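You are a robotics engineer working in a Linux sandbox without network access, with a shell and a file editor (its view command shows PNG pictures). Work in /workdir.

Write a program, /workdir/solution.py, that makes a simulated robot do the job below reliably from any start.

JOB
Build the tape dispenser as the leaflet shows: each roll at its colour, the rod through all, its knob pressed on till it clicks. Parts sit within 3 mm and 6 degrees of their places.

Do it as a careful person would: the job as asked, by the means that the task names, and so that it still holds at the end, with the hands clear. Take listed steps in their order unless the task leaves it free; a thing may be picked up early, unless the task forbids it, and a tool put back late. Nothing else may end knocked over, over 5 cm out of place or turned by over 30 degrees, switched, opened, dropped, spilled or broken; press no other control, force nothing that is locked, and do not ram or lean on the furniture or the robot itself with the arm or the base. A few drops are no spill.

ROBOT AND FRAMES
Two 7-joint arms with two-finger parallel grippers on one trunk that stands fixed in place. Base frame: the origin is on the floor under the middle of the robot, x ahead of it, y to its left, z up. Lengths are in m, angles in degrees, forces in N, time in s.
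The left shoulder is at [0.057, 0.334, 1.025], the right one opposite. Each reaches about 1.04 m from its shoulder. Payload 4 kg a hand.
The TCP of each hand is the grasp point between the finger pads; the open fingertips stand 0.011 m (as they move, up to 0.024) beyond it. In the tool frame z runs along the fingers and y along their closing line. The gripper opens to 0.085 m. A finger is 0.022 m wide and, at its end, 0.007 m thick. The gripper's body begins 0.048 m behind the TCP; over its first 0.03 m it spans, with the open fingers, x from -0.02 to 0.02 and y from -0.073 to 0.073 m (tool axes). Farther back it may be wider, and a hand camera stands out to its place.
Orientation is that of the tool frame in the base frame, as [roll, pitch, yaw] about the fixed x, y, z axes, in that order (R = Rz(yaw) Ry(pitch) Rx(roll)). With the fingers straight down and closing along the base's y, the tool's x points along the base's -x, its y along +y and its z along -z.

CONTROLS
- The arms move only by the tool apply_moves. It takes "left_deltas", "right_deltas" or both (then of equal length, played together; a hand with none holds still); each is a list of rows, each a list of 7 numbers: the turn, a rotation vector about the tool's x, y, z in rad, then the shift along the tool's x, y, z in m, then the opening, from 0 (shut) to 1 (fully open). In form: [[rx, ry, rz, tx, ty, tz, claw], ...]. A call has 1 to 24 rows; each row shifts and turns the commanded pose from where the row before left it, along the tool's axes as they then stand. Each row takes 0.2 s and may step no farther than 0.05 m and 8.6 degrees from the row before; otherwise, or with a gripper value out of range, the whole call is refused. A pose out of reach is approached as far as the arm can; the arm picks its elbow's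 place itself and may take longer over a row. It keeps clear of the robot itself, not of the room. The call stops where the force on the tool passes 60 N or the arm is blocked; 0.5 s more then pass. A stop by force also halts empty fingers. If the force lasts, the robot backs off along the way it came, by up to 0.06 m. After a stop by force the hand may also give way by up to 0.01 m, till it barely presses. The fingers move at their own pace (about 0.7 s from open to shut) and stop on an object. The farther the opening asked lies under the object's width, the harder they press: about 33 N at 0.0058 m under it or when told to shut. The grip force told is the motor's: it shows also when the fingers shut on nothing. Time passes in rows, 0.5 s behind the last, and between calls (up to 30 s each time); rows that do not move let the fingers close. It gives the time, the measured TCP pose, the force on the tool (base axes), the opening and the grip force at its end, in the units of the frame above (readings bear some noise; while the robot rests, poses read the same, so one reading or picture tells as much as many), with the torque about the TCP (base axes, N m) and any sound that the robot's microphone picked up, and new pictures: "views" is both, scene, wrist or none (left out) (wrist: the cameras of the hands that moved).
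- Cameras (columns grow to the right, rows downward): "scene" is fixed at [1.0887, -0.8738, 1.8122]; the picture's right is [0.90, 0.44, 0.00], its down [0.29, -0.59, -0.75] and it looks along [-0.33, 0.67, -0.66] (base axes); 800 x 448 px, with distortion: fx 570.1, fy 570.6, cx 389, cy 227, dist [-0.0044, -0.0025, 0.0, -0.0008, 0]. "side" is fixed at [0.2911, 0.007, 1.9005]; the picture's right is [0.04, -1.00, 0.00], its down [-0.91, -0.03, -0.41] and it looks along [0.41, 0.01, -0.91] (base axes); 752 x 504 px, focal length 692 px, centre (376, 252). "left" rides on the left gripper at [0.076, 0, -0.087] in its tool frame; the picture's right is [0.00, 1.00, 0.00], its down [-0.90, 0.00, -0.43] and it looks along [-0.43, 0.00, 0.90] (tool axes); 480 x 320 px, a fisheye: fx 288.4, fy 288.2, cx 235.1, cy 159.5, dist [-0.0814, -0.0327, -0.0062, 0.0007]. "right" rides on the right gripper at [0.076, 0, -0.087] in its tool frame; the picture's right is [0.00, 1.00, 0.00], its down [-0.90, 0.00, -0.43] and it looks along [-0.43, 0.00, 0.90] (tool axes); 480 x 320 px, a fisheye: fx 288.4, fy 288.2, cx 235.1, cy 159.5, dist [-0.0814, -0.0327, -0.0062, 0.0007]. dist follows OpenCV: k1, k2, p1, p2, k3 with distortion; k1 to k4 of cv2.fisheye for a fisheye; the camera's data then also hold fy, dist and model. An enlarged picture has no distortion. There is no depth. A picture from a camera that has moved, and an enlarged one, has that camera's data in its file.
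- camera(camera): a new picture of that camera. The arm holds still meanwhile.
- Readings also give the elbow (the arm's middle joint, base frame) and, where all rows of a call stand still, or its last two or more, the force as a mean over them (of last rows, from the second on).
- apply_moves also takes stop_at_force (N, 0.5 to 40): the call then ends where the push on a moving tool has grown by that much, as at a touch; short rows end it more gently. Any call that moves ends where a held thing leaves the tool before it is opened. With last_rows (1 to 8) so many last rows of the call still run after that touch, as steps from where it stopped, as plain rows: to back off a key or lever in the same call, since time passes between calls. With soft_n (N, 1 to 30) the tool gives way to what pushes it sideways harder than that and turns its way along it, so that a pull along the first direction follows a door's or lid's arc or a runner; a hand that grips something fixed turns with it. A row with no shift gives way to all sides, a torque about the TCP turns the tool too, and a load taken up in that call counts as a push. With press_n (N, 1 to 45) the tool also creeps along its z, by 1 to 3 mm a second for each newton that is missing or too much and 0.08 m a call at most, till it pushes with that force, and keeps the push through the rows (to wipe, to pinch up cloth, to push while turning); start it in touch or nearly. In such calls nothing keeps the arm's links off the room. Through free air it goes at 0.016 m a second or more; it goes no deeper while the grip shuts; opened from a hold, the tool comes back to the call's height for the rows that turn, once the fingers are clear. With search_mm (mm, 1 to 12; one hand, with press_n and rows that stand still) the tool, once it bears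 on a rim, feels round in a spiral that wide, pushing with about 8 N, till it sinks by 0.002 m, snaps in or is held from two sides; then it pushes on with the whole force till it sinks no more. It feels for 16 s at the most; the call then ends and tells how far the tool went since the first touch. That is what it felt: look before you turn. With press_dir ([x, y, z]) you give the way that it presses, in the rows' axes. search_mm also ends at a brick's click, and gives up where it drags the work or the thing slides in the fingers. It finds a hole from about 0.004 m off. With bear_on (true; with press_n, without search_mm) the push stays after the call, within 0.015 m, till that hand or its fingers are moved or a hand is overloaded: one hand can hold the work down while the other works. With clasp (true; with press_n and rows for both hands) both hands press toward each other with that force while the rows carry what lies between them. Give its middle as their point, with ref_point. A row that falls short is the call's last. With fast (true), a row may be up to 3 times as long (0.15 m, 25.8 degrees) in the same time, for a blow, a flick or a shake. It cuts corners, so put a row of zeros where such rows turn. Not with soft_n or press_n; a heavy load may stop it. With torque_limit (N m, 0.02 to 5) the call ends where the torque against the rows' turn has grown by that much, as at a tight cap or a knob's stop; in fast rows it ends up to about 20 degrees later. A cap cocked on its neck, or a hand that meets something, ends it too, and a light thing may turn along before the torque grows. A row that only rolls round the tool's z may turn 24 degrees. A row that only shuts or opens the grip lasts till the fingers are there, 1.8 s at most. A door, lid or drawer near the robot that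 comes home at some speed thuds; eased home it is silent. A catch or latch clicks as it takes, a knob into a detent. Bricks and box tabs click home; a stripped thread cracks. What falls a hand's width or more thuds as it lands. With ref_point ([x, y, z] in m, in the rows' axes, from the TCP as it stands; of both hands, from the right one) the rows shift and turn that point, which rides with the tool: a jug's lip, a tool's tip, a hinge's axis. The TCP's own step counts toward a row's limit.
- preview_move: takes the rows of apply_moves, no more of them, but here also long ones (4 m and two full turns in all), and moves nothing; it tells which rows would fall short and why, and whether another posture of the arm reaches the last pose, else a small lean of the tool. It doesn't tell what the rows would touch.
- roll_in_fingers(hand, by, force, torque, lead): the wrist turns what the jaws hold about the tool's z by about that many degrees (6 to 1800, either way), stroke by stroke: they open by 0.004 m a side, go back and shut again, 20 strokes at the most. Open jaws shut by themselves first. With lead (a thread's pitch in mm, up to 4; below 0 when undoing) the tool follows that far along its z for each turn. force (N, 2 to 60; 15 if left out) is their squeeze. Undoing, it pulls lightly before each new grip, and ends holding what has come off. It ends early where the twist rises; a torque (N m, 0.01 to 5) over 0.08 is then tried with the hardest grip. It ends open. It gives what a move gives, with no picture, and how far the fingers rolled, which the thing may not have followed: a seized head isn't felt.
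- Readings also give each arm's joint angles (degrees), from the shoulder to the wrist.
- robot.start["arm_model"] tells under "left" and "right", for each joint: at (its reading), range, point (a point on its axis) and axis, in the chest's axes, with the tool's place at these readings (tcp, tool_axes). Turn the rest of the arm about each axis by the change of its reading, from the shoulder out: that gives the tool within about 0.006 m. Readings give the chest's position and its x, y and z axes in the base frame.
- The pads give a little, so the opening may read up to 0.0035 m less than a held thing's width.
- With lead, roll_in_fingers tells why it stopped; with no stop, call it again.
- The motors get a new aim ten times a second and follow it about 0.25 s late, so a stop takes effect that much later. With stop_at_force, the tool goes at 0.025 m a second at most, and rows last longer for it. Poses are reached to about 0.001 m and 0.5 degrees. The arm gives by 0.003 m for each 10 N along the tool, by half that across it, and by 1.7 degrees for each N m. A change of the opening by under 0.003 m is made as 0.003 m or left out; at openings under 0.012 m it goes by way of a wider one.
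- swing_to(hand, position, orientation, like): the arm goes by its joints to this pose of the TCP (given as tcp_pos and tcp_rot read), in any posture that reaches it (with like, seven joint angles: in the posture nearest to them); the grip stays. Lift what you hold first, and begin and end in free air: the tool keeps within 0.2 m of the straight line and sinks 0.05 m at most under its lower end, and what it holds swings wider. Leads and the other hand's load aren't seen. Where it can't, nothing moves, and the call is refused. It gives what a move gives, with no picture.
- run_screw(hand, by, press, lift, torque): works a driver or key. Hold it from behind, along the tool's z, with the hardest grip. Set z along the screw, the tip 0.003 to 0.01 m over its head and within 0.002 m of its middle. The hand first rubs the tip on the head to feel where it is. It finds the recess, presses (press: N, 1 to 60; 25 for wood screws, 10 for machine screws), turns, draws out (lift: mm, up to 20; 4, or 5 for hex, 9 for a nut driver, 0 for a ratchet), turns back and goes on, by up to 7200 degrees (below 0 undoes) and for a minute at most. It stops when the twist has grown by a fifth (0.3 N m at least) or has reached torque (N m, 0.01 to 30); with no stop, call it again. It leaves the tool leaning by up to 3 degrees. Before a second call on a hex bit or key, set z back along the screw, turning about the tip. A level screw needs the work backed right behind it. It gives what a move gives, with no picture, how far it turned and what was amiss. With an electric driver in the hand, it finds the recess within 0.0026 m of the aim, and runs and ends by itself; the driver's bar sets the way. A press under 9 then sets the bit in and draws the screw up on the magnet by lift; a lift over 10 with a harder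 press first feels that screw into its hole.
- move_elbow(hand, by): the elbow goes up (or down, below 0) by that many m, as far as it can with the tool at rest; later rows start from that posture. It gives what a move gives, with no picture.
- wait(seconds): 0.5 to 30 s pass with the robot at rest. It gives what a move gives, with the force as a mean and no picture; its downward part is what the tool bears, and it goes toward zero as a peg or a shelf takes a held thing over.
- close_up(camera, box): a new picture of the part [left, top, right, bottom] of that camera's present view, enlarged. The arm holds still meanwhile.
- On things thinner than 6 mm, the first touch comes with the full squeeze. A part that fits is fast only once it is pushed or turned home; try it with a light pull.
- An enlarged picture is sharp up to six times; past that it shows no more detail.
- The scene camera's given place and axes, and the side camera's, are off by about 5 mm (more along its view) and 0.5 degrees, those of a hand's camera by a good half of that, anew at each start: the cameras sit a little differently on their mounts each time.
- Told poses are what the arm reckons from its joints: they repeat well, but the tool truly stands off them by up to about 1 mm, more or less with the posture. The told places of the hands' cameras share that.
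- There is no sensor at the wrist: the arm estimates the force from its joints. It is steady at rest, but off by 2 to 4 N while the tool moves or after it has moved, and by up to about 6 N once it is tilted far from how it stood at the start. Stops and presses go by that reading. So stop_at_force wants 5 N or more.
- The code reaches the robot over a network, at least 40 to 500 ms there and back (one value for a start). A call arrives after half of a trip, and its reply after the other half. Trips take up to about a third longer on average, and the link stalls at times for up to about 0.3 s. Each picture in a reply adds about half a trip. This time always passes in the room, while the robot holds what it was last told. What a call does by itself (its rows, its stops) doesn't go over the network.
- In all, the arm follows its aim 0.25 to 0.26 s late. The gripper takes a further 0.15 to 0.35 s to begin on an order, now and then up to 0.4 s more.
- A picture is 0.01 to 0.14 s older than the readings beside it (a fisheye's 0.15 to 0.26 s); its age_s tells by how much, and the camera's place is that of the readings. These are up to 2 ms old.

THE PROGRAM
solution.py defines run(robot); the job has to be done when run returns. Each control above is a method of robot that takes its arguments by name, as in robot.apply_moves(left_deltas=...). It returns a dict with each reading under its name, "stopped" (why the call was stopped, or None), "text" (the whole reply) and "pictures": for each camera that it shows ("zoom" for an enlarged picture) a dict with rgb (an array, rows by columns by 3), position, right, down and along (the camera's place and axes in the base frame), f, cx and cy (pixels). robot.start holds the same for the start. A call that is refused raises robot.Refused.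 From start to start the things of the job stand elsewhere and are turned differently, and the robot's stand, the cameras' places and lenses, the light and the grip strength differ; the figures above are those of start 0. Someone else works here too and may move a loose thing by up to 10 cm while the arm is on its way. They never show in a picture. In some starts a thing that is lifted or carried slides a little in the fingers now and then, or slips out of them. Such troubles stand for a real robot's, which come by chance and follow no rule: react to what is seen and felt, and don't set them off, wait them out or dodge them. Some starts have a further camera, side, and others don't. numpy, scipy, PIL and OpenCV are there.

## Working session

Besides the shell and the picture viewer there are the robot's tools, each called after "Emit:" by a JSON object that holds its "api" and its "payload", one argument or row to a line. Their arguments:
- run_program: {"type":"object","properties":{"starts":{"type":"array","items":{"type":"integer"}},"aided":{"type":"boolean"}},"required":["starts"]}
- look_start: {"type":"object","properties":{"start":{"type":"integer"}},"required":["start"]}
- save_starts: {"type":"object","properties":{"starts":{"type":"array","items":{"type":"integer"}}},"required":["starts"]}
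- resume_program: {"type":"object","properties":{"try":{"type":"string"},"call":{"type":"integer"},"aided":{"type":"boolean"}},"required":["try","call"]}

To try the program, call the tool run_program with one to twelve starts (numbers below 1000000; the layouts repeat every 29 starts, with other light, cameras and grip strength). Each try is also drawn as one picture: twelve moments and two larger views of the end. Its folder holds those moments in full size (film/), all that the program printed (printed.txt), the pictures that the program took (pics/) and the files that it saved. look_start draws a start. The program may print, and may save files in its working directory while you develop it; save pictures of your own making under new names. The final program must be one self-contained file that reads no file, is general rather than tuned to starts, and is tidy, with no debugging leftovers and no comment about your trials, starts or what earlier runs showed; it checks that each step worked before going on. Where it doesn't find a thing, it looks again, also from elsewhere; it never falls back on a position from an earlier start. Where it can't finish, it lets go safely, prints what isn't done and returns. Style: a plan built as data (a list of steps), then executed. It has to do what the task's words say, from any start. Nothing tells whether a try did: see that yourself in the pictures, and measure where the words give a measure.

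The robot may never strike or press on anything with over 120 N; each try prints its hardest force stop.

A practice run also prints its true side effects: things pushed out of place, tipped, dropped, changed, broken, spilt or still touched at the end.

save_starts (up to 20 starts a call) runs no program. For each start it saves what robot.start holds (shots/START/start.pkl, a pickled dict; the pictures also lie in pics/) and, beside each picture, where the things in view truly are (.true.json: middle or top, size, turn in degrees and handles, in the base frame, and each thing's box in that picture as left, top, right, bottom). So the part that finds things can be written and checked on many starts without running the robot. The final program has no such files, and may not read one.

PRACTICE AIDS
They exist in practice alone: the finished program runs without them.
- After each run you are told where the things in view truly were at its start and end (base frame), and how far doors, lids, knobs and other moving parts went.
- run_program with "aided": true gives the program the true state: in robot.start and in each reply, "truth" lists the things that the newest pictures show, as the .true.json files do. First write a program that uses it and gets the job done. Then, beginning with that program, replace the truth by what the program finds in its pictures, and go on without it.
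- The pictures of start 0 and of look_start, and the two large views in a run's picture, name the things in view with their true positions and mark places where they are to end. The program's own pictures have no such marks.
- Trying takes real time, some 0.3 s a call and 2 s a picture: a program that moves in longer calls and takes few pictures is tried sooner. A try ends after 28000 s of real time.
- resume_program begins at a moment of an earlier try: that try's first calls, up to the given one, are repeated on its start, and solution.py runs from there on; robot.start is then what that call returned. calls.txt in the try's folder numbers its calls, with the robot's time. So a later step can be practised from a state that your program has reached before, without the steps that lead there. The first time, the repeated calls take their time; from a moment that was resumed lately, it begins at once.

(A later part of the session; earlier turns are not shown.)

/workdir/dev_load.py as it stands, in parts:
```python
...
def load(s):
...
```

Emit:
{"api": "run_program", "payload": {
  "starts": [1,2,4,7,10,22],
  "aided": true
}}

```text
start 1: the program ran to its end; ended at 56 s after 44 calls; force stops 0; side effects: none; picture: runs/006_start1/film.png
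truly, at the start (base frame, m): dispenser base middle [0.721, 0.155, 0.752], turned -87.0 degrees; partition middle [0.712, 0.507, 0.771], turned -89.0 degrees; partition middle [0.712, 0.469, 0.771], turned -89.0 degrees; partition middle [0.712, 0.431, 0.771], turned -89.0 degrees; partition middle [0.713, 0.393, 0.771], turned -89.0 degrees; partition middle [0.713, 0.355, 0.771], turned -89.0 degrees; partition middle [0.714, 0.317, 0.771], turned -89.0 degrees; satin roll middle [0.732, -0.185, 0.772], turned -96.0 degrees; satin roll middle [0.748, -0.033, 0.772], turned -96.0 degrees; satin roll middle [0.727, -0.236, 0.772], turned -96.0 degrees; satin roll middle [0.738, -0.135, 0.772], turned -96.0 degrees; satin roll middle [0.743, -0.084, 0.772], turned -96.0 degrees; steel rod middle [0.643, -0.126, 0.758], turned 174.0 degrees; rod knob middle [0.622, 0.365, 0.755], turned 1.0 degrees; satin roll tray middle [0.699, -0.131, 0.749], turned -96.0 degrees; partition tray middle [0.678, 0.411, 0.748], turned -89.0 degrees
truly, at the end (base frame, m): dispenser base middle [0.721, 0.155, 0.752], turned -87.0 degrees; partition middle [0.712, 0.507, 0.771], turned -89.0 degrees; partition middle [0.712, 0.469, 0.771], turned -89.0 degrees; partition middle [0.712, 0.431, 0.771], turned -89.0 degrees; partition middle [0.713, 0.393, 0.771], turned -89.0 degrees; partition middle [0.713, 0.355, 0.771], turned -89.0 degrees; partition middle [0.714, 0.317, 0.771], turned -89.0 degrees; satin roll middle [0.732, -0.185, 0.772], turned -96.0 degrees; satin roll middle [0.748, -0.033, 0.772], turned -96.0 degrees; satin roll middle [0.727, -0.236, 0.772], turned -96.0 degrees; satin roll middle [0.738, -0.135, 0.772], turned -96.0 degrees; satin roll middle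 [0.743, -0.084, 0.772], turned -96.0 degrees; steel rod middle [0.643, -0.126, 0.758], turned 174.0 degrees; rod knob middle [0.622, 0.365, 0.755], turned 1.0 degrees; partition tray middle [0.678, 0.411, 0.748], turned -89.0 degrees; yellow t-shirt middle [0.778, -0.506, 0.77], its own corners (two of the hem, then the upper outer ends) [[0.767, -0.474, 0.749], [0.76, -0.5, 0.741], [0.692, -0.564, 0.741], [0.878, -0.479, 0.742]], the middle of its top edge [0.795, -0.55, 0.742], 21% lying open
swing [ 0.3 -0.1  0. ] [-12.1, 20.4, -21.7, 114.3, -118.7, -12.8, 117.7] 9.5 None
swing [ 0.5 -0.1  0.2] [38.2, 22.2, 44.3, 115.8, 114.5, -15.6, -122.2] 23.5 None
left go [0.62 0.3  0.97] err mm [0.3 0.1 0. ] deg [ 0.0765 -0.1     0.0643] F [-0.6, 2.1, 1.8] w 0.0852 t 24.3 None [ -12.   20.  -22.  114. -119.  -13.  118.]
right go [ 0.62 -0.3   0.97] err mm [ 0.5 -0.1  0.1] deg [-0.1536  0.0996  0.1716] F [2.0, -0.2, -0.8] w 0.0852 t 25.0 None [  38.   22.   44.  116.  114.  -16. -122.]
left go [0.6269 0.2302 0.862 ] err mm [0.1635 0.0199 0.2   ] deg [ 0.3013  0.1151 -0.0432] F [0.0, 1.6, 3.7] w 0.0852 t 28.5 None [  48.   41.   46.  119. -124.   16.   98.]
left go [0.6332 0.1103 0.862 ] err mm [-0.4168  0.4554  0.    ] deg [-0.0812  0.196  -0.0706] F [0.8, 2.0, 1.7] w 0.0852 t 32.1 None [  65.   48.   49.  112. -133.    8.   90.]
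left go [0.6932 0.3037 0.852 ] err mm [ 0.123  -0.0477 -0.5   ] deg [ 0.1519 -0.1022  0.0284] F [0.8, 1.8, 1.0] w 0.0852 t 35.4 None [  6.  58.  44.  78. -80.  80. 124.]
left go [0.6784 0.2028 0.892 ] err mm [-0.338 -0.038 -0.1  ] deg [-0.116  -0.0689 -0.2423] F [1.3, 2.0, 2.8] w 0.0852 t 38.4 None [ 46.  51.  66.  92. -72.  55.  58.]
left go [0.62 0.3  0.97] err mm [-0.7  0.6 -0.2] deg [-0.23    0.1    -0.1926] F [0.6, 2.5, 2.6] w 0.0852 t 40.1 None [ 56.  36.  77. 116. -84.  37.  71.]
right go [0.6353 0.0704 0.862 ] err mm [ 0.0898  0.0006 -0.1   ] deg [-0.0659 -0.2037 -0.0644] F [1.6, 0.3, 1.0] w 0.0852 t 43.4 None [  81.   69.   75.   86.  110.  -37. -176.]
right go [0.629  0.1902 0.862 ] err mm [  4.9701 -98.8349  -0.2   ] deg [-0.1356  4.1984 -0.2318] F [1.4, -2.4, 0.5] w 0.0852 t 45.6 None [  84.   84.   97.   84.   92.  -57. -176.]
right go [0.7089 0.0042 0.852 ] err mm [  4.3222 -98.8589  -5.3   ] deg [-0.1517  3.9659  0.1415] F [-1.3, -0.8, 0.7] w 0.0852 t 49.3 None [  34.   79.   84.   68.   66. -102.  -78.]
right go [0.6837 0.103  0.892 ] err mm [  7.2284 -99.2751  -3.8   ] deg [-0.255   3.6893  0.1134] F [-0.5, -1.1, -0.3] w 0.0852 t 52.4 None [  58.   75.   95.   68.   89.  -83. -147.]
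right go [ 0.62 -0.3   0.97] err mm [ 14.2 -97.8   1. ] deg [0. 4. 0.] F [1.5, -0.5, 0.3] w 0.0852 t 56.0 None [  40.   63.  103.  109.   86.  -82. -105.]

start 2: the program ran to its end; ended at 60 s after 44 calls; force stops 0; side effects: none; picture: runs/006_start2/film.png
truly, at the start (base frame, m): dispenser base middle [0.775, 0.095, 0.752], turned -85.0 degrees; partition middle [0.705, 0.46, 0.771], turned -93.0 degrees; partition middle [0.703, 0.422, 0.771], turned -93.0 degrees; partition middle [0.701, 0.384, 0.771], turned -93.0 degrees; partition middle [0.699, 0.346, 0.771], turned -93.0 degrees; partition middle [0.697, 0.308, 0.771], turned -93.0 degrees; partition middle [0.695, 0.27, 0.771], turned -93.0 degrees; satin roll middle [0.732, -0.231, 0.772], turned -81.0 degrees; satin roll middle [0.707, -0.08, 0.772], turned -81.0 degrees; satin roll middle [0.741, -0.281, 0.772], turned -81.0 degrees; satin roll middle [0.724, -0.181, 0.772], turned -81.0 degrees; satin roll middle [0.715, -0.13, 0.772], turned -81.0 degrees; steel rod middle [0.63, -0.197, 0.758], turned -171.0 degrees; rod knob middle [0.606, 0.324, 0.755], turned -3.0 degrees; satin roll tray middle [0.686, -0.187, 0.749], turned -81.0 degrees; partition tray middle [0.665, 0.367, 0.748], turned -93.0 degrees
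truly, at the end (base frame, m): dispenser base middle [0.775, 0.095, 0.752], turned -85.0 degrees; partition middle [0.705, 0.46, 0.771], turned -93.0 degrees; partition middle [0.703, 0.422, 0.771], turned -93.0 degrees; partition middle [0.701, 0.384, 0.771], turned -93.0 degrees; partition middle [0.699, 0.346, 0.771], turned -93.0 degrees; partition middle [0.697, 0.308, 0.771], turned -93.0 degrees; partition middle [0.695, 0.27, 0.771], turned -93.0 degrees; satin roll middle [0.732, -0.231, 0.772], turned -81.0 degrees; satin roll middle [0.707, -0.08, 0.772], turned -81.0 degrees; satin roll middle [0.741, -0.281, 0.772], turned -81.0 degrees; satin roll middle [0.724, -0.181, 0.772], turned -81.0 degrees; satin roll middle [0.715, -0.13, 0.772], turned -81.0 degrees; steel rod middle [0.63, -0.197, 0.758], turned -171.0 degrees; rod knob middle [0.606, 0.324, 0.755], turned -3.0 degrees; partition tray middle [0.665, 0.367, 0.748], turned -93.0 degrees; satin roll tray middle [0.686, -0.187, 0.749], turned -81.0 degrees
swing [0.1 0.  0.2] [-13.3, 20.5, -23.1, 114.3, -118.2, -13.1, 117.4] 7.7 None
swing [ 0.3 -0.1  0. ] [37.0, 21.8, 42.6, 116.0, 114.3, -14.7, -121.9] 21.6 None
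left go [0.62 0.3  0.97] err mm [0.  0.1 0.1] deg [-0.  0. -0.] F [-0.4, 0.4, -0.3] w 0.0851 t 22.4 None [ -13.   20.  -23.  114. -118.  -13.  117.]
right go [ 0.62 -0.3   0.97] err mm [0.4 0.  0.1] deg [ 0.0001 -0.1     0.1   ] F [-0.1, -0.8, 1.6] w 0.0851 t 23.1 None [  37.   22.   43.  116.  114.  -15. -122.]
left go [0.6784 0.1669 0.862 ] err mm [-0.47   -0.4516 -0.5   ] deg [ 0.0086 -0.0996 -0.1   ] F [-2.4, 1.0, -2.1] w 0.0851 t 26.5 None [ 26.  39.   4. 104. -92. -16.  69.]
left go [0.6888 0.0473 0.862 ] err mm [ 0.1713  0.0918 -0.3   ] deg [-0.0617 -0.1058 -0.0708] F [-2.2, 1.1, 0.2] w 0.0851 t 28.7 None [ 37.  46.   1.  93. -98. -28.  67.]
left go [0.742  0.2427 0.852 ] err mm [ 0.2973 -0.3861 -0.    ] deg [ 0.246  -0.055  -0.0717] F [-1.2, 1.0, 0.6] w 0.0851 t 34.0 None [-26.  61. -38.  68.  -8.  44.  79.]
left go [0.7308 0.1413 0.892 ] err mm [-0.0944 -0.1235  0.3   ] deg [ 0.0876 -0.0234  0.1423] F [-1.3, 0.2, -1.4] w 0.0851 t 38.6 None [ 25.  44.  17.  76. -19.  37.  12.]
left go [0.62 0.3  0.97] err mm [ 0.  -0.7 -0.9] deg [ 0.1532 -0.0003 -0.0714] F [-1.4, 1.0, -0.8] w 0.0851 t 41.4 None [ 17.  19.  16. 115. -21.   7.  16.]
right go [0.6923 0.0075 0.862 ] err mm [ 0.3851 -0.2604  0.    ] deg [-0.238   0.0792  0.0074] F [2.9, -1.3, 0.9] w 0.0851 t 46.0 None [  66.   58.   56.   87.  119.  -24. -166.]
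right go [0.6819 0.127  0.862 ] err mm [  1.1438 -19.9038  -0.3   ] deg [-0.0533  0.5976  0.2   ] F [3.3, -0.9, 2.6] w 0.0851 t 49.0 None [  79.   83.   92.   77.   93.  -50. -175.]
right go [ 0.7681 -0.0562  0.852 ] err mm [  1.7505 -20.1277  -0.9   ] deg [-0.0889  0.8194  0.3408] F [0.8, 0.2, 0.5] w 0.0851 t 52.9 None [ 27.  78.  79.  51.  67. -95. -84.]
right go [0.7395 0.0417 0.892 ] err mm [  2.09  -20.204  -0.6  ] deg [0.0356 0.5683 0.1256] F [1.9, -2.9, 0.2] w 0.0851 t 56.2 None [  53.   75.   91.   56.   90.  -78. -150.]
right go [ 0.62 -0.3   0.97] err mm [  4.8 -19.7   0.7] deg [-0.234   0.699   0.3086] F [1.8, -1.6, 1.3] w 0.0851 t 59.7 None [  54.   61.  104.  115.   85.  -74. -109.]

start 4: the program ran to its end; ended at 62 s after 44 calls; force stops 0; side effects: none; picture: runs/006_start4/film.png
truly, at the start (base frame, m): dispenser base middle [0.77, -0.009, 0.752], turned -80.0 degrees; partition middle [0.735, 0.355, 0.771], turned -90.0 degrees; partition middle [0.735, 0.317, 0.771], turned -90.0 degrees; partition middle [0.735, 0.279, 0.771], turned -90.0 degrees; partition middle [0.735, 0.241, 0.771], turned -90.0 degrees; partition middle [0.735, 0.203, 0.771], turned -90.0 degrees; partition middle [0.735, 0.165, 0.771], turned -90.0 degrees; satin roll middle [0.729, -0.346, 0.772], turned -101.0 degrees; satin roll middle [0.757, -0.196, 0.772], turned -101.0 degrees; satin roll middle [0.72, -0.397, 0.772], turned -101.0 degrees; satin roll middle [0.739, -0.296, 0.772], turned -101.0 degrees; satin roll middle [0.748, -0.246, 0.772], turned -101.0 degrees; steel rod middle [0.645, -0.28, 0.758], turned 169.0 degrees; rod knob middle [0.643, 0.214, 0.755], turned 0.0 degrees; satin roll tray middle [0.701, -0.289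, 0.749], turned -101.0 degrees
truly, at the end (base frame, m): dispenser base middle [0.77, -0.009, 0.752], turned -80.0 degrees; partition middle [0.735, 0.355, 0.771], turned -90.0 degrees; partition middle [0.735, 0.317, 0.771], turned -90.0 degrees; partition middle [0.735, 0.279, 0.771], turned -90.0 degrees; partition middle [0.735, 0.241, 0.771], turned -90.0 degrees; partition middle [0.735, 0.203, 0.771], turned -90.0 degrees; partition middle [0.735, 0.165, 0.771], turned -90.0 degrees; satin roll middle [0.729, -0.346, 0.772], turned -101.0 degrees; satin roll middle [0.757, -0.196, 0.772], turned -101.0 degrees; satin roll middle [0.72, -0.397, 0.772], turned -101.0 degrees; satin roll middle [0.739, -0.296, 0.772], turned -101.0 degrees; satin roll middle [0.748, -0.246, 0.772], turned -101.0 degrees; steel rod middle [0.645, -0.28, 0.758], turned 169.0 degrees; rod knob middle [0.643, 0.214, 0.755], turned 0.0 degrees; satin roll tray middle [0.701, -0.289, 0.749], turned -101.0 degrees; partition tray middle [0.7, 0.26, 0.748], turned -90.0 degrees
swing [0.4 0.  0.4] [-13.0, 20.4, -22.6, 114.3, -118.8, -12.8, 117.7] 13.3 None
swing [ 0.1  0.  -0.5] [38.5, 22.4, 44.8, 115.9, 113.4, -15.8, -121.0] 27.3 None
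left go [0.62 0.3  0.97] err mm [0.3 0.  0.3] deg [-0.2298 -0.001   0.3072] F [-0.3, -1.9, -0.6] w 0.0853 t 28.1 None [ -13.   20.  -23.  114. -119.  -13.  118.]
right go [ 0.62 -0.3   0.97] err mm [ 0.1  0.1 -0.3] deg [-0.1537  0.0995  0.2716] F [-1.2, 0.8, 0.2] w 0.0853 t 28.8 None [  38.   22.   45.  116.  113.  -16. -121.]
left go [0.6675 0.0542 0.862 ] err mm [-0.0754  0.1437 -0.3   ] deg [ 0.0582  0.1117 -0.0358] F [-1.1, -1.7, -0.1] w 0.0853 t 33.7 None [  31.   45.  -10.   91. -108.  -37.   76.]
left go [ 0.6883 -0.064   0.862 ] err mm [-0.1132 -0.2794  0.6   ] deg [0.1046 0.2217 0.2412] F [-1.0, -0.4, -0.4] w 0.0853 t 37.4 None [  41.   56.  -10.   71. -112.  -48.   78.]
left go [0.7243 0.1352 0.852 ] err mm [-0.0566 -0.0482  0.2   ] deg [ 0.2013 -0.1495 -0.0074] F [-1.2, -3.0, -1.4] w 0.0853 t 40.7 None [ -4.  51. -12.  79. -44.  36.  92.]
left go [0.7219 0.0333 0.892 ] err mm [-0.0253 -0.1945 -0.4   ] deg [ 0.0717 -0.1143 -0.1577] F [-0.5, -2.3, 0.2] w 0.0853 t 43.7 None [ 50.  56.  53.  68. -48.  51.  12.]
left go [0.62 0.3  0.97] err mm [ 0.2 -0.4 -0.3] deg [ 0.076  -0.2002 -0.2356] F [0.5, -1.7, -0.3] w 0.0853 t 46.8 None [ 36.  22.  42. 116. -66.  14.  58.]
right go [ 0.6953 -0.1034  0.862 ] err mm [-0.2592  0.013   0.4   ] deg [0.0408 0.2103 0.0641] F [-0.8, 0.5, 0.8] w 0.0853 t 50.8 None [  41.   43.   27.   99.   99.   -8. -119.]
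right go [0.6744 0.0148 0.862 ] err mm [0.0786 0.736  0.3   ] deg [-0.  0. -0.] F [-1.6, -0.1, 0.4] w 0.0853 t 53.2 None [  49.   46.   19.   95.   84.    8. -112.]
right go [ 0.7764 -0.1602  0.852 ] err mm [-0.2511 -0.1059 -0.3   ] deg [ 0.0134  0.0754 -0.1357] F [-3.2, 1.5, -0.8] w 0.0853 t 56.9 None [  8.  68.  33.  44. 108. -81. -76.]
right go [ 0.7393 -0.0652  0.892 ] err mm [ 0.2099  0.0863 -0.4   ] deg [-0.0501  0.0866  0.1   ] F [-1.3, 0.5, 0.6] w 0.0853 t 59.9 None [  45.   59.   60.   68.  113.  -60. -133.]
right go [ 0.62 -0.3   0.97] err mm [-1.1  0.1 -0.8] deg [ 0.077  -0.2999  0.2645] F [-1.3, 1.6, -0.2] w 0.0853 t 62.0 None [  54.   33.   72.  117.   96.  -33. -109.]

start 7: the program ran to its end; ended at 56 s after 44 calls; force stops 0; side effects: none; picture: runs/006_start7/film.png
truly, at the start (base frame, m): dispenser base middle [0.701, -0.009, 0.752], turned -88.0 degrees; partition middle [0.719, 0.349, 0.771], turned -95.0 degrees; partition middle [0.716, 0.312, 0.771], turned -95.0 degrees; partition middle [0.712, 0.274, 0.771], turned -95.0 degrees; partition middle [0.709, 0.236, 0.771], turned -95.0 degrees; partition middle [0.706, 0.198, 0.771], turned -95.0 degrees; partition middle [0.702, 0.16, 0.771], turned -95.0 degrees; satin roll middle [0.712, -0.339, 0.772], turned -97.0 degrees; satin roll middle [0.729, -0.187, 0.772], turned -97.0 degrees; satin roll middle [0.706, -0.39, 0.772], turned -97.0 degrees; satin roll middle [0.717, -0.288, 0.772], turned -97.0 degrees; satin roll middle [0.723, -0.238, 0.772], turned -97.0 degrees; steel rod middle [0.623, -0.279, 0.758], turned 173.0 degrees; rod knob middle [0.615, 0.217, 0.755], turned -5.0 degrees; satin roll tray middle [0.679, -0.284, 0.749], turned -97.0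 degrees; partition tray middle [0.676, 0.258, 0.748], turned -95.0 degrees
truly, at the end (base frame, m): dispenser base middle [0.701, -0.009, 0.752], turned -88.0 degrees; partition middle [0.719, 0.349, 0.771], turned -95.0 degrees; partition middle [0.716, 0.312, 0.771], turned -95.0 degrees; partition middle [0.712, 0.274, 0.771], turned -95.0 degrees; partition middle [0.709, 0.236, 0.771], turned -95.0 degrees; partition middle [0.706, 0.198, 0.771], turned -95.0 degrees; partition middle [0.702, 0.16, 0.771], turned -95.0 degrees; satin roll middle [0.712, -0.339, 0.772], turned -97.0 degrees; satin roll middle [0.729, -0.187, 0.772], turned -97.0 degrees; satin roll middle [0.706, -0.39, 0.772], turned -97.0 degrees; satin roll middle [0.717, -0.288, 0.772], turned -97.0 degrees; satin roll middle [0.723, -0.238, 0.772], turned -97.0 degrees; steel rod middle [0.623, -0.279, 0.758], turned 173.0 degrees; rod knob middle [0.615, 0.217, 0.755], turned -5.0 degrees; satin roll tray middle [0.679, -0.284, 0.749], turned -97.0 degrees; partition tray middle [0.676, 0.258, 0.748], turned -95.0 degrees
swing [-0.7  0.4 -0.8] [-12.7, 20.4, -22.3, 114.5, -117.8, -12.7, 116.9] 7.2 None
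swing [0.1 0.  0. ] [37.9, 22.1, 43.6, 116.0, 114.5, -14.9, -122.1] 21.1 None
left go [0.62 0.3  0.97] err mm [-0.4 -0.1 -0.5] deg [ 0.0766 -0.0999  0.1643] F [-0.1, -1.4, -0.4] w 0.0851 t 21.9 None [ -12.   20.  -22.  114. -118.  -13.  117.]
right go [ 0.62 -0.3   0.97] err mm [ 0.1 -0.1 -0.1] deg [ 0.0767 -0.1999  0.1644] F [-1.6, -1.8, 1.0] w 0.0851 t 22.7 None [  37.   22.   42.  116.  113.  -15. -121.]
left go [0.6083 0.0678 0.862 ] err mm [-0.2629 -0.0103  0.3   ] deg [-0.0801  0.0973 -0.0642] F [-1.7, -2.1, 0.1] w 0.0851 t 26.2 None [ 34.  38.  -4. 107. -94. -26.  63.]
left go [ 0.6125 -0.0521  0.862 ] err mm [-0.4508 -0.1834  0.3   ] deg [-0.2197  0.1921 -0.0118] F [-0.1, -1.0, -0.6] w 0.0851 t 28.3 None [  45.   46.   -7.   92. -100.  -38.   64.]
left go [0.6758 0.1402 0.852 ] err mm [-0.0773 -0.2106 -0.2   ] deg [-0.1855 -0.0748 -0.1   ] F [-0.7, -0.2, -0.4] w 0.0851 t 32.0 None [-20.  55. -38.  84. -13.  31.  79.]
left go [0.6593 0.0396 0.892 ] err mm [-0.5794  0.2264 -0.2   ] deg [-0.2033 -0.0386 -0.3847] F [-0.6, -0.2, -1.2] w 0.0851 t 36.4 None [ 44.  42.  28.  84. -27.  35.  12.]
left go [0.62 0.3  0.97] err mm [-0.1  0.7  0.4] deg [-0.0767 -0.1999 -0.1644] F [-0.6, -1.7, -2.2] w 0.0851 t 38.6 None [ 18.  19.  18. 116. -31.   7.  26.]
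right go [ 0.6138 -0.0921  0.862 ] err mm [ 0.5532 -0.0078 -0.3   ] deg [-0.3062 -0.011  -0.1571] F [-1.2, -0.6, 0.7] w 0.0851 t 42.6 None [  42.   37.   12.  110.   96.   13. -124.]
right go [0.6097 0.0278 0.862 ] err mm [-0.1588  0.7653 -0.2   ] deg [-0.0742  0.0975 -0.0706] F [-2.6, -1.6, -0.6] w 0.0851 t 46.2 None [  52.   44.    8.   99.   82.   25. -119.]
right go [ 0.6862 -0.1596  0.852 ] err mm [-0.1471  0.3066 -0.2   ] deg [0.1187 0.042  0.1643] F [-2.4, -0.7, 1.7] w 0.0851 t 50.4 None [-20.  56. -35.  79. 165. -39. -95.]
right go [ 0.6628 -0.0604  0.892 ] err mm [-0.5693  0.1655 -0.4   ] deg [0.084  0.034  0.1423] F [-1.3, -0.7, 0.6] w 0.0851 t 53.5 None [  42.   42.   30.   85.  145.  -36. -156.]
right go [ 0.62 -0.3   0.97] err mm [-0.9  1.1  0.7] deg [ 0.  -0.2  0. ] F [-2.2, 0.0, 1.2] w 0.0851 t 55.6 None [  27.   20.   29.  116.  130.  -10. -137.]

start 10: the program ran to its end; ended at 54 s after 44 calls; force stops 0; side effects: none; picture: runs/006_start10/film.png
truly, at the start (base frame, m): dispenser base middle [0.744, 0.093, 0.752], turned -98.0 degrees; partition middle [0.722, 0.459, 0.771], turned -90.0 degrees; partition middle [0.722, 0.421, 0.771], turned -90.0 degrees; partition middle [0.722, 0.383, 0.771], turned -90.0 degrees; partition middle [0.722, 0.345, 0.771], turned -90.0 degrees; partition middle [0.722, 0.307, 0.771], turned -90.0 degrees; partition middle [0.722, 0.269, 0.771], turned -90.0 degrees; satin roll middle [0.738, -0.238, 0.772], turned -88.0 degrees; satin roll middle [0.732, -0.085, 0.772], turned -88.0 degrees; satin roll middle [0.739, -0.289, 0.772], turned -88.0 degrees; satin roll middle [0.736, -0.187, 0.772], turned -88.0 degrees; satin roll middle [0.734, -0.136, 0.772], turned -88.0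 degrees; steel rod middle [0.641, -0.192, 0.758], turned -178.0 degrees; rod knob middle [0.63, 0.319, 0.755], turned 0.0 degrees
truly, at the end (base frame, m): dispenser base middle [0.744, 0.093, 0.752], turned -98.0 degrees; partition middle [0.722, 0.459, 0.771], turned -90.0 degrees; partition middle [0.722, 0.421, 0.771], turned -90.0 degrees; partition middle [0.722, 0.383, 0.771], turned -90.0 degrees; partition middle [0.722, 0.345, 0.771], turned -90.0 degrees; partition middle [0.722, 0.307, 0.771], turned -90.0 degrees; partition middle [0.722, 0.269, 0.771], turned -90.0 degrees; satin roll middle [0.738, -0.238, 0.772], turned -88.0 degrees; satin roll middle [0.732, -0.085, 0.772], turned -88.0 degrees; satin roll middle [0.739, -0.289, 0.772], turned -88.0 degrees; satin roll middle [0.736, -0.187, 0.772], turned -88.0 degrees; satin roll middle [0.734, -0.136, 0.772], turned -88.0 degrees; steel rod middle [0.641, -0.192, 0.758], turned -178.0 degrees; rod knob middle [0.63, 0.319, 0.755], turned 0.0 degrees; partition tray middle [0.687, 0.364, 0.748], turned -90.0 degrees; yellow t-shirt middle [0.778, -0.556, 0.77], its own corners (two of the hem, then the upper outer ends) [[0.767, -0.524, 0.749], [0.76, -0.55, 0.741], [0.692, -0.614, 0.741], [0.878, -0.529, 0.742]], the middle of its top edge [0.795, -0.6, 0.742], 21% lying open
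swing [-0.3  0.2 -0.2] [-12.8, 20.4, -22.3, 114.4, -118.9, -12.6, 118.0] 13.0 None
swing [0.  0.7 0. ] [37.5, 21.9, 43.0, 116.0, 115.0, -14.7, -123.0] 21.3 None
left go [0.62 0.3  0.97] err mm [-0.2  0.2 -0.1] deg [-0.1532 -0.0001 -0.0286] F [-0.5, -1.9, 1.1] w 0.0853 t 22.1 None [ -13.   20.  -22.  114. -119.  -13.  118.]
right go [ 0.62 -0.3   0.97] err mm [0.  0.5 0.2] deg [ 0.  -0.  -0.2] F [-1.8, 1.1, 0.5] w 0.0853 t 22.8 None [  38.   22.   43.  116.  115.  -15. -123.]
left go [0.666  0.1847 0.862 ] err mm [-0.2097 -0.447  -0.2   ] deg [-0.1243  0.2193 -0.0283] F [-1.6, -1.2, 1.7] w 0.0853 t 26.4 None [  4.  38. -17. 109. -64. -16.  62.]
left go [0.6493 0.0659 0.862 ] err mm [-0.3089  0.0851 -0.2   ] deg [-0.0562  0.1089 -0.0706] F [-2.4, -0.1, 1.9] w 0.0853 t 28.5 None [ 18.  43. -21. 107. -66. -31.  55.]
left go [0.7451 0.2443 0.852 ] err mm [ 0.0294 -0.2237  0.2   ] deg [-0.1482 -0.2659  0.0932] F [-1.6, -2.5, 1.4] w 0.0853 t 31.9 None [-22.  66. -34.  54. -11.  61.  91.]
left go [0.7113 0.1481 0.892 ] err mm [ 0.0521  0.1197 -0.3   ] deg [-0.2069 -0.0036  0.1153] F [-0.3, -1.8, 2.1] w 0.0853 t 34.9 None [ 15.  42.   5.  80. -17.  35.  28.]
left go [0.62 0.3  0.97] err mm [ 0.1  0.  -1.1] deg [-0.0766  0.0001 -0.2643] F [0.2, -0.9, 2.1] w 0.0853 t 37.4 None [ 16.  19.  15. 115. -21.   7.  17.]
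right go [0.6437 0.0263 0.862 ] err mm [ -2.042  -29.5041   9.9   ] deg [-0.3038  0.04    0.7429] F [-2.6, 1.0, -0.2] w 0.0853 t 41.6 None [  81.   85.  101.   91.   93.  -61. -176.]
right go [0.6604 0.1451 0.862 ] err mm [ -19.1428 -139.8363    9.    ] deg [0.658  4.6545 1.7668] F [-1.0, -0.4, 0.8] w 0.0853 t 43.4 None [  82.   82.   97.   91.   95.  -57. -175.]
right go [ 0.7033 -0.0528  0.852 ] err mm [ -14.4187 -137.8433    3.3   ] deg [0.7126 4.1999 1.6944] F [-2.5, 1.1, -1.7] w 0.0853 t 47.1 None [  30.   74.   82.   82.   73. -103.  -70.]
right go [0.6974 0.0491 0.892 ] err mm [ -13.9306 -139.0535    5.2   ] deg [0.7064 4.4598 1.8   ] F [0.0, -0.3, -0.7] w 0.0853 t 50.0 None [  57.   71.   94.   78.   94.  -81. -143.]
right go [ 0.62 -0.3   0.97] err mm [   3.8 -141.8    5.3] deg [0.8985 4.4105 2.035 ] F [-2.0, 0.5, -1.3] w 0.0853 t 53.5 None [ 33.  58.  99. 108.  88. -82. -98.]

start 22: the program ran to its end; ended at 66 s after 44 calls; force stops 0; side effects: none; picture: runs/006_start22/film.png
truly, at the start (base frame, m): dispenser base middle [0.709, 0.193, 0.752], turned -111.0 degrees; partition middle [0.735, 0.555, 0.771], turned -90.0 degrees; partition middle [0.735, 0.517, 0.771], turned -90.0 degrees; partition middle [0.735, 0.479, 0.771], turned -90.0 degrees; partition middle [0.735, 0.441, 0.771], turned -90.0 degrees; partition middle [0.735, 0.403, 0.771], turned -90.0 degrees; partition middle [0.735, 0.365, 0.771], turned -90.0 degrees; satin roll middle [0.708, -0.137, 0.772], turned -91.0 degrees; satin roll middle [0.71, 0.016, 0.772], turned -91.0 degrees; satin roll middle [0.707, -0.188, 0.772], turned -91.0 degrees; satin roll middle [0.709, -0.086, 0.772], turned -91.0 degrees; satin roll middle [0.71, -0.035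, 0.772], turned -91.0 degrees; steel rod middle [0.614, -0.086, 0.758], turned 179.0 degrees; rod knob middle [0.644, 0.414, 0.755], turned 0.0 degrees; partition tray middle [0.7, 0.46, 0.748], turned -90.0 degrees; satin roll tray middle [0.67, -0.086, 0.749], turned -91.0 degrees
truly, at the end (base frame, m): dispenser base middle [0.709, 0.193, 0.752], turned -111.0 degrees; partition middle [0.735, 0.555, 0.771], turned -90.0 degrees; partition middle [0.735, 0.517, 0.771], turned -90.0 degrees; partition middle [0.735, 0.479, 0.771], turned -90.0 degrees; partition middle [0.735, 0.441, 0.771], turned -90.0 degrees; partition middle [0.735, 0.403, 0.771], turned -90.0 degrees; partition middle [0.735, 0.365, 0.771], turned -90.0 degrees; satin roll middle [0.708, -0.137, 0.772], turned -91.0 degrees; satin roll middle [0.71, 0.016, 0.772], turned -91.0 degrees; satin roll middle [0.707, -0.188, 0.772], turned -91.0 degrees; satin roll middle [0.709, -0.086, 0.772], turned -91.0 degrees; satin roll middle [0.71, -0.035, 0.772], turned -91.0 degrees; steel rod middle [0.614, -0.086, 0.758], turned 179.0 degrees; rod knob middle [0.644, 0.414, 0.755], turned 0.0 degrees; yellow t-shirt middle [0.778, -0.456, 0.77], its own corners (two of the hem, then the upper outer ends) [[0.767, -0.424, 0.749], [0.76, -0.45, 0.741], [0.692, -0.514, 0.741], [0.878, -0.429, 0.742]], the middle of its top edge [0.795, -0.5, 0.742], 21% lying open; partition tray middle [0.7, 0.46, 0.748], turned -90.0 degrees
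swing [-0.4 -0.1  0.1] [-13.2, 20.5, -22.9, 114.4, -118.3, -12.8, 117.5] 14.7 None
swing [-0.1  0.4  0.4] [37.8, 21.9, 43.5, 115.9, 115.6, -15.1, -123.0] 28.8 None
left go [0.62 0.3  0.97] err mm [-0.3 -0.2  0.2] deg [-0.0766  0.     -0.0643] F [2.6, 0.1, -0.5] w 0.0851 t 29.6 None [ -13.   20.  -23.  114. -118.  -13.  118.]
right go [ 0.62 -0.3   0.97] err mm [-0.1  0.3  0.4] deg [-0.3071  0.0987  0.2432] F [0.1, -0.4, 0.1] w 0.0851 t 30.5 None [  38.   22.   44.  116.  116.  -15. -123.]
left go [0.6536 0.2999 0.862 ] err mm [ 0.4528 -0.2395  0.2   ] deg [-0.1787 -0.039   0.1713] F [2.7, 0.1, -2.0] w 0.0851 t 34.0 None [  -8.   36.   -2.  113. -108.   16.  130.]
left go [0.6106 0.1879 0.862 ] err mm [-0.143   0.2901  0.1   ] deg [ 0.2042  0.1356 -0.0588] F [2.5, 1.9, -0.3] w 0.0851 t 36.6 None [  26.   35.   22.  125. -142.   30.  146.]
left go [0.7441 0.3402 0.852 ] err mm [-0.1836 -0.0044 -0.4   ] deg [-0.0029 -0.1532 -0.0714] F [1.9, -0.1, 0.2] w 0.0851 t 42.6 None [-14.  75.  15.  23. -52.  98. 111.]
left go [0.6896 0.254  0.892 ] err mm [-0.3752  0.5863  0.1   ] deg [ 0.0657  0.0754 -0.2   ] F [2.3, 1.5, 0.6] w 0.0851 t 46.2 None [ 16.  42.  30.  85. -52.  50.  77.]
left go [0.62 0.3  0.97] err mm [-0.2  0.9  0.1] deg [-0.3066  0.1    -0.2568] F [3.0, 0.1, 0.7] w 0.0851 t 48.7 None [ 35.  21.  40. 116. -64.  14.  57.]
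right go [0.5963 0.1506 0.862 ] err mm [   9.6917 -190.8667   45.1   ] deg [-0.1017 -0.0745  9.2357] F [-1.1, -2.0, 1.0] w 0.0851 t 52.5 None [  82.   88.  112.   98.   92.  -72. -175.]
right go [0.6393 0.2626 0.862 ] err mm [ -33.3125 -302.8963   45.1   ] deg [1.3101 4.7277 9.2267] F [-1.1, -2.0, 1.0] w 0.0851 t 54.7 None [  82.   88.  112.   98.   92.  -72. -175.]
right go [0.6366 0.0601 0.852 ] err mm [  -1.3732 -299.6303   39.3   ] deg [1.4393 4.9015 9.4395] F [-0.9, 1.3, 0.5] w 0.0851 t 58.8 None [  31.   68.   85.   95.   80. -106.  -64.]
right go [0.6537 0.1607 0.892 ] err mm [ -14.7384 -299.5557   41.4   ] deg [1.4053 4.4928 9.2929] F [-1.0, 0.8, 1.2] w 0.0851 t 62.2 None [  60.   66.   97.   88.  100.  -82. -140.]
right go [ 0.62 -0.3   0.97] err mm [  65.5 -299.5   29. ] deg [1.4767 4.923  9.5983] F [0.3, 0.6, 0.8] w 0.0851 t 65.6 None [  1.  58.  84.  76.  87. -90. -98.]
```

```bash
cd /workdir; mkdir -p src; cat > src/10_geometry.py <<'E'
# ---------------------------------------------------------------- geometry

def pose(position=(0, 0, 0), rotation=np.eye(3)):
    matrix = np.eye(4)
    matrix[:3, :3], matrix[:3, 3] = rotation, position
    return matrix


def turn(axis, degrees):
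    return pose(rotation=Rotation.from_euler(axis, degrees, degrees=True).as_matrix())


def shift(x=0.0, y=0.0, z=0.0):
    return pose((x, y, z))


def twist(vector):
    """The pose with this shift (first three) and rotation vector (last three)."""
    return pose(vector[:3], Rotation.from_rotvec(vector[3:]).as_matrix())


def inv(frame):
    return pose(-frame[:3, :3].T @ frame[:3, 3], frame[:3, :3].T)


def apply(frame, points):
    return np.asarray(points) @ frame[:3, :3].T + frame[:3, 3]


def unit(vectors):
    return vectors / np.maximum(np.linalg.norm(vectors, axis=-1, keepdims=True), 1e-12)


def rotation_between(a, b):
    return Rotation.from_matrix(a[:3, :3].T @ b[:3, :3]).as_rotvec()


def gap(a, b):
    """Distance (m) and angle (degrees) between two poses."""
    return np.linalg.norm(a[:3, 3] - b[:3, 3]), np.degrees(np.linalg.norm(rotation_between(a, b)))


def heading(frame):
    """The yaw, in degrees, that the frame's y axis has from the base's y."""
    return np.degrees(np.arctan2(-frame[0, 1], frame[1, 1]))


def upright(position, yaw):
    return pose(position) @ turn("z", yaw)


def box(size, centre=(0, 0, 0)):
    return np.array(list(itertools.product((-0.5, 0.5), repeat=3))) * size + centre


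def lathe(*profile, sides=40):
    """Vertices of a body of revolution about y, from (y, radius) pairs."""
    angles = np.linspace(0, 2 * np.pi, sides, endpoint=False)
    return np.vstack([np.c_[r * np.cos(angles), np.full(sides, y), r * np.sin(angles)] for y, r in profile])


E
cat > src/30_picture.py <<'E'
# ---------------------------------------------------------------- pictures

class Picture:
    """A white-balanced picture with its camera's pose (x right, y down, z along) and lens."""

    def __init__(self, data, frame=None, white=(128, 128, 128)):
        self.frame = told_frame(data) if frame is None else frame
        self.eye = self.frame[:3, 3]
        self.rgb = data["rgb"].astype(np.float32) / np.float32(white)
        self.size = np.array(self.rgb.shape[1::-1])
        self.focal = np.array([data["f"], data.get("fy", data["f"])])
        self.centre = np.array([data["cx"], data["cy"]])
        self.model, self.dist = data.get("model"), data.get("dist")

    def project(self, points):
        local = (np.asarray(points) - self.eye) @ self.frame[:3, :3]
        flat = local[..., :2] / np.maximum(local[..., 2:], 1e-4)
        radius = np.maximum(np.linalg.norm(flat, axis=-1, keepdims=True), 1e-9)
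        k = self.dist
        if self.model == "fisheye":
            t = np.minimum(np.arctan(radius), 1.2)
            flat = flat * t * (1 + k[0] * t**2 + k[1] * t**4 + k[2] * t**6 + k[3] * t**8) / radius
        elif self.model == "radial":
            r2 = np.minimum(radius, 1.2)**2
            flat = (flat * (1 + k[0] * r2 + k[1] * r2**2 + k[4] * r2**3)
                    + 2 * flat * (flat @ (k[3], k[2]))[..., None] + r2 * (k[3], k[2]))
        return flat * self.focal + self.centre

    def shows(self, pixels, margin=0):
        return np.all((pixels >= margin) & (pixels <= self.size - 1 - margin), axis=-1)

    def pixels_per_metre(self, point):
        return self.focal[0] / np.linalg.norm(point - self.eye)


def told_frame(data):
    axes = np.column_stack([data["right"], data["down"], data["along"]])
    return pose(data["position"], Rotation.from_matrix(axes).as_matrix())


def sample(image, pixels):
    grid = np.float32(pixels).reshape(-1, pixels.shape[-2], 2)
    values = cv2.remap(image, grid, None, cv2.INTER_LINEAR, borderMode=cv2.BORDER_REPLICATE)
    return values.reshape(pixels.shape[:-1] + image.shape[2:])


E
cat > src/00_head.py <<'E'
"""Builds the tape dispenser: partitions, rolls, rod and knob, in the leaflet's order."""

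import itertools
from dataclasses import dataclass, field

import cv2
import numpy as np
from scipy.optimize import least_squares
from scipy.spatial import ConvexHull
from scipy.spatial.transform import Rotation


E
cat > dev_src.py <<'E'
import glob,pickle,numpy as np
for f in sorted(glob.glob('/workdir/src/[0-9]*.py')): exec(compile(open(f).read(),f,'exec'))
np.set_printoptions(precision=3,suppress=True,linewidth=200)
def pk(f): return pickle.load(open(f,'rb'))
E
python3 - <<'E'
from dev_src import *
import cv2
ims=[]
for s in (1,2,4,7):
  for k in ('f0left','f1right'):
    ims.append(pk(f'runs/006_start{s}/{k}.pkl')['rgb'])
M=np.vstack([np.hstack(ims[:4]),np.hstack(ims[4:])])
cv2.imwrite('tmp/a.png',(255*(M[...,::-1]/255.)**0.6).astype(np.uint8))
# mount statistics: told camera in told tcp frame
for s in (1,2,4,7,10,22):
    for h in ('left','right'):
        A=[]
        for k in ('o','b0','b1','b2','b3'):
            p=pk(f'runs/006_start{s}/{k}{h}.pkl');M=inv(p['T'])@told_frame(p)
            A.append(np.r_[M[:3,3]*1e3,Rotation.from_matrix(M[:3,:3]).as_euler('zxy',degrees=True)])
        A=np.array(A);print(s,h,A.mean(0),A.std(0))
E
```

```text
1 left [ 77.352   0.22  -86.357  90.012   0.015 -25.531] [0.035 0.566 0.066 0.021 0.042 0.034]
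1 right [ 75.515   0.017 -86.979  90.056   0.013 -25.503] [0.111 0.433 0.245 0.028 0.015 0.039]
2 left [ 76.139   0.514 -87.119  89.987   0.055 -25.541] [0.273 0.084 0.174 0.04  0.026 0.032]
2 right [ 76.252  -0.477 -86.358  89.978   0.076 -25.489] [0.292 0.162 0.233 0.037 0.016 0.023]
4 left [ 76.872  -0.952 -86.588  90.06   -0.134 -25.508] [0.33  0.244 0.37  0.053 0.041 0.04 ]
4 right [ 75.901   0.898 -86.499  90.057  -0.093 -25.569] [0.262 0.185 0.318 0.027 0.054 0.027]
7 left [ 75.666  -0.309 -87.622  89.997   0.028 -25.418] [0.243 0.599 0.151 0.047 0.041 0.043]
7 right [ 76.815  -0.189 -85.986  89.99   -0.008 -25.392] [0.183 0.439 0.227 0.038 0.059 0.013]
10 left [ 77.068  -0.751 -86.493  90.05    0.033 -25.414] [0.48  0.215 0.279 0.034 0.02  0.045]
10 right [ 75.744   0.931 -86.459  90.037   0.015 -25.4  ] [0.295 0.28  0.255 0.016 0.04  0.03 ]
22 left [ 77.346   0.084 -86.343  89.981   0.083 -25.557] [0.184 0.687 0.251 0.023 0.075 0.043]
22 right [ 75.404   0.105 -86.99   89.995   0.128 -25.482] [0.144 0.32  0.12  0.011 0.029 0.058]
```

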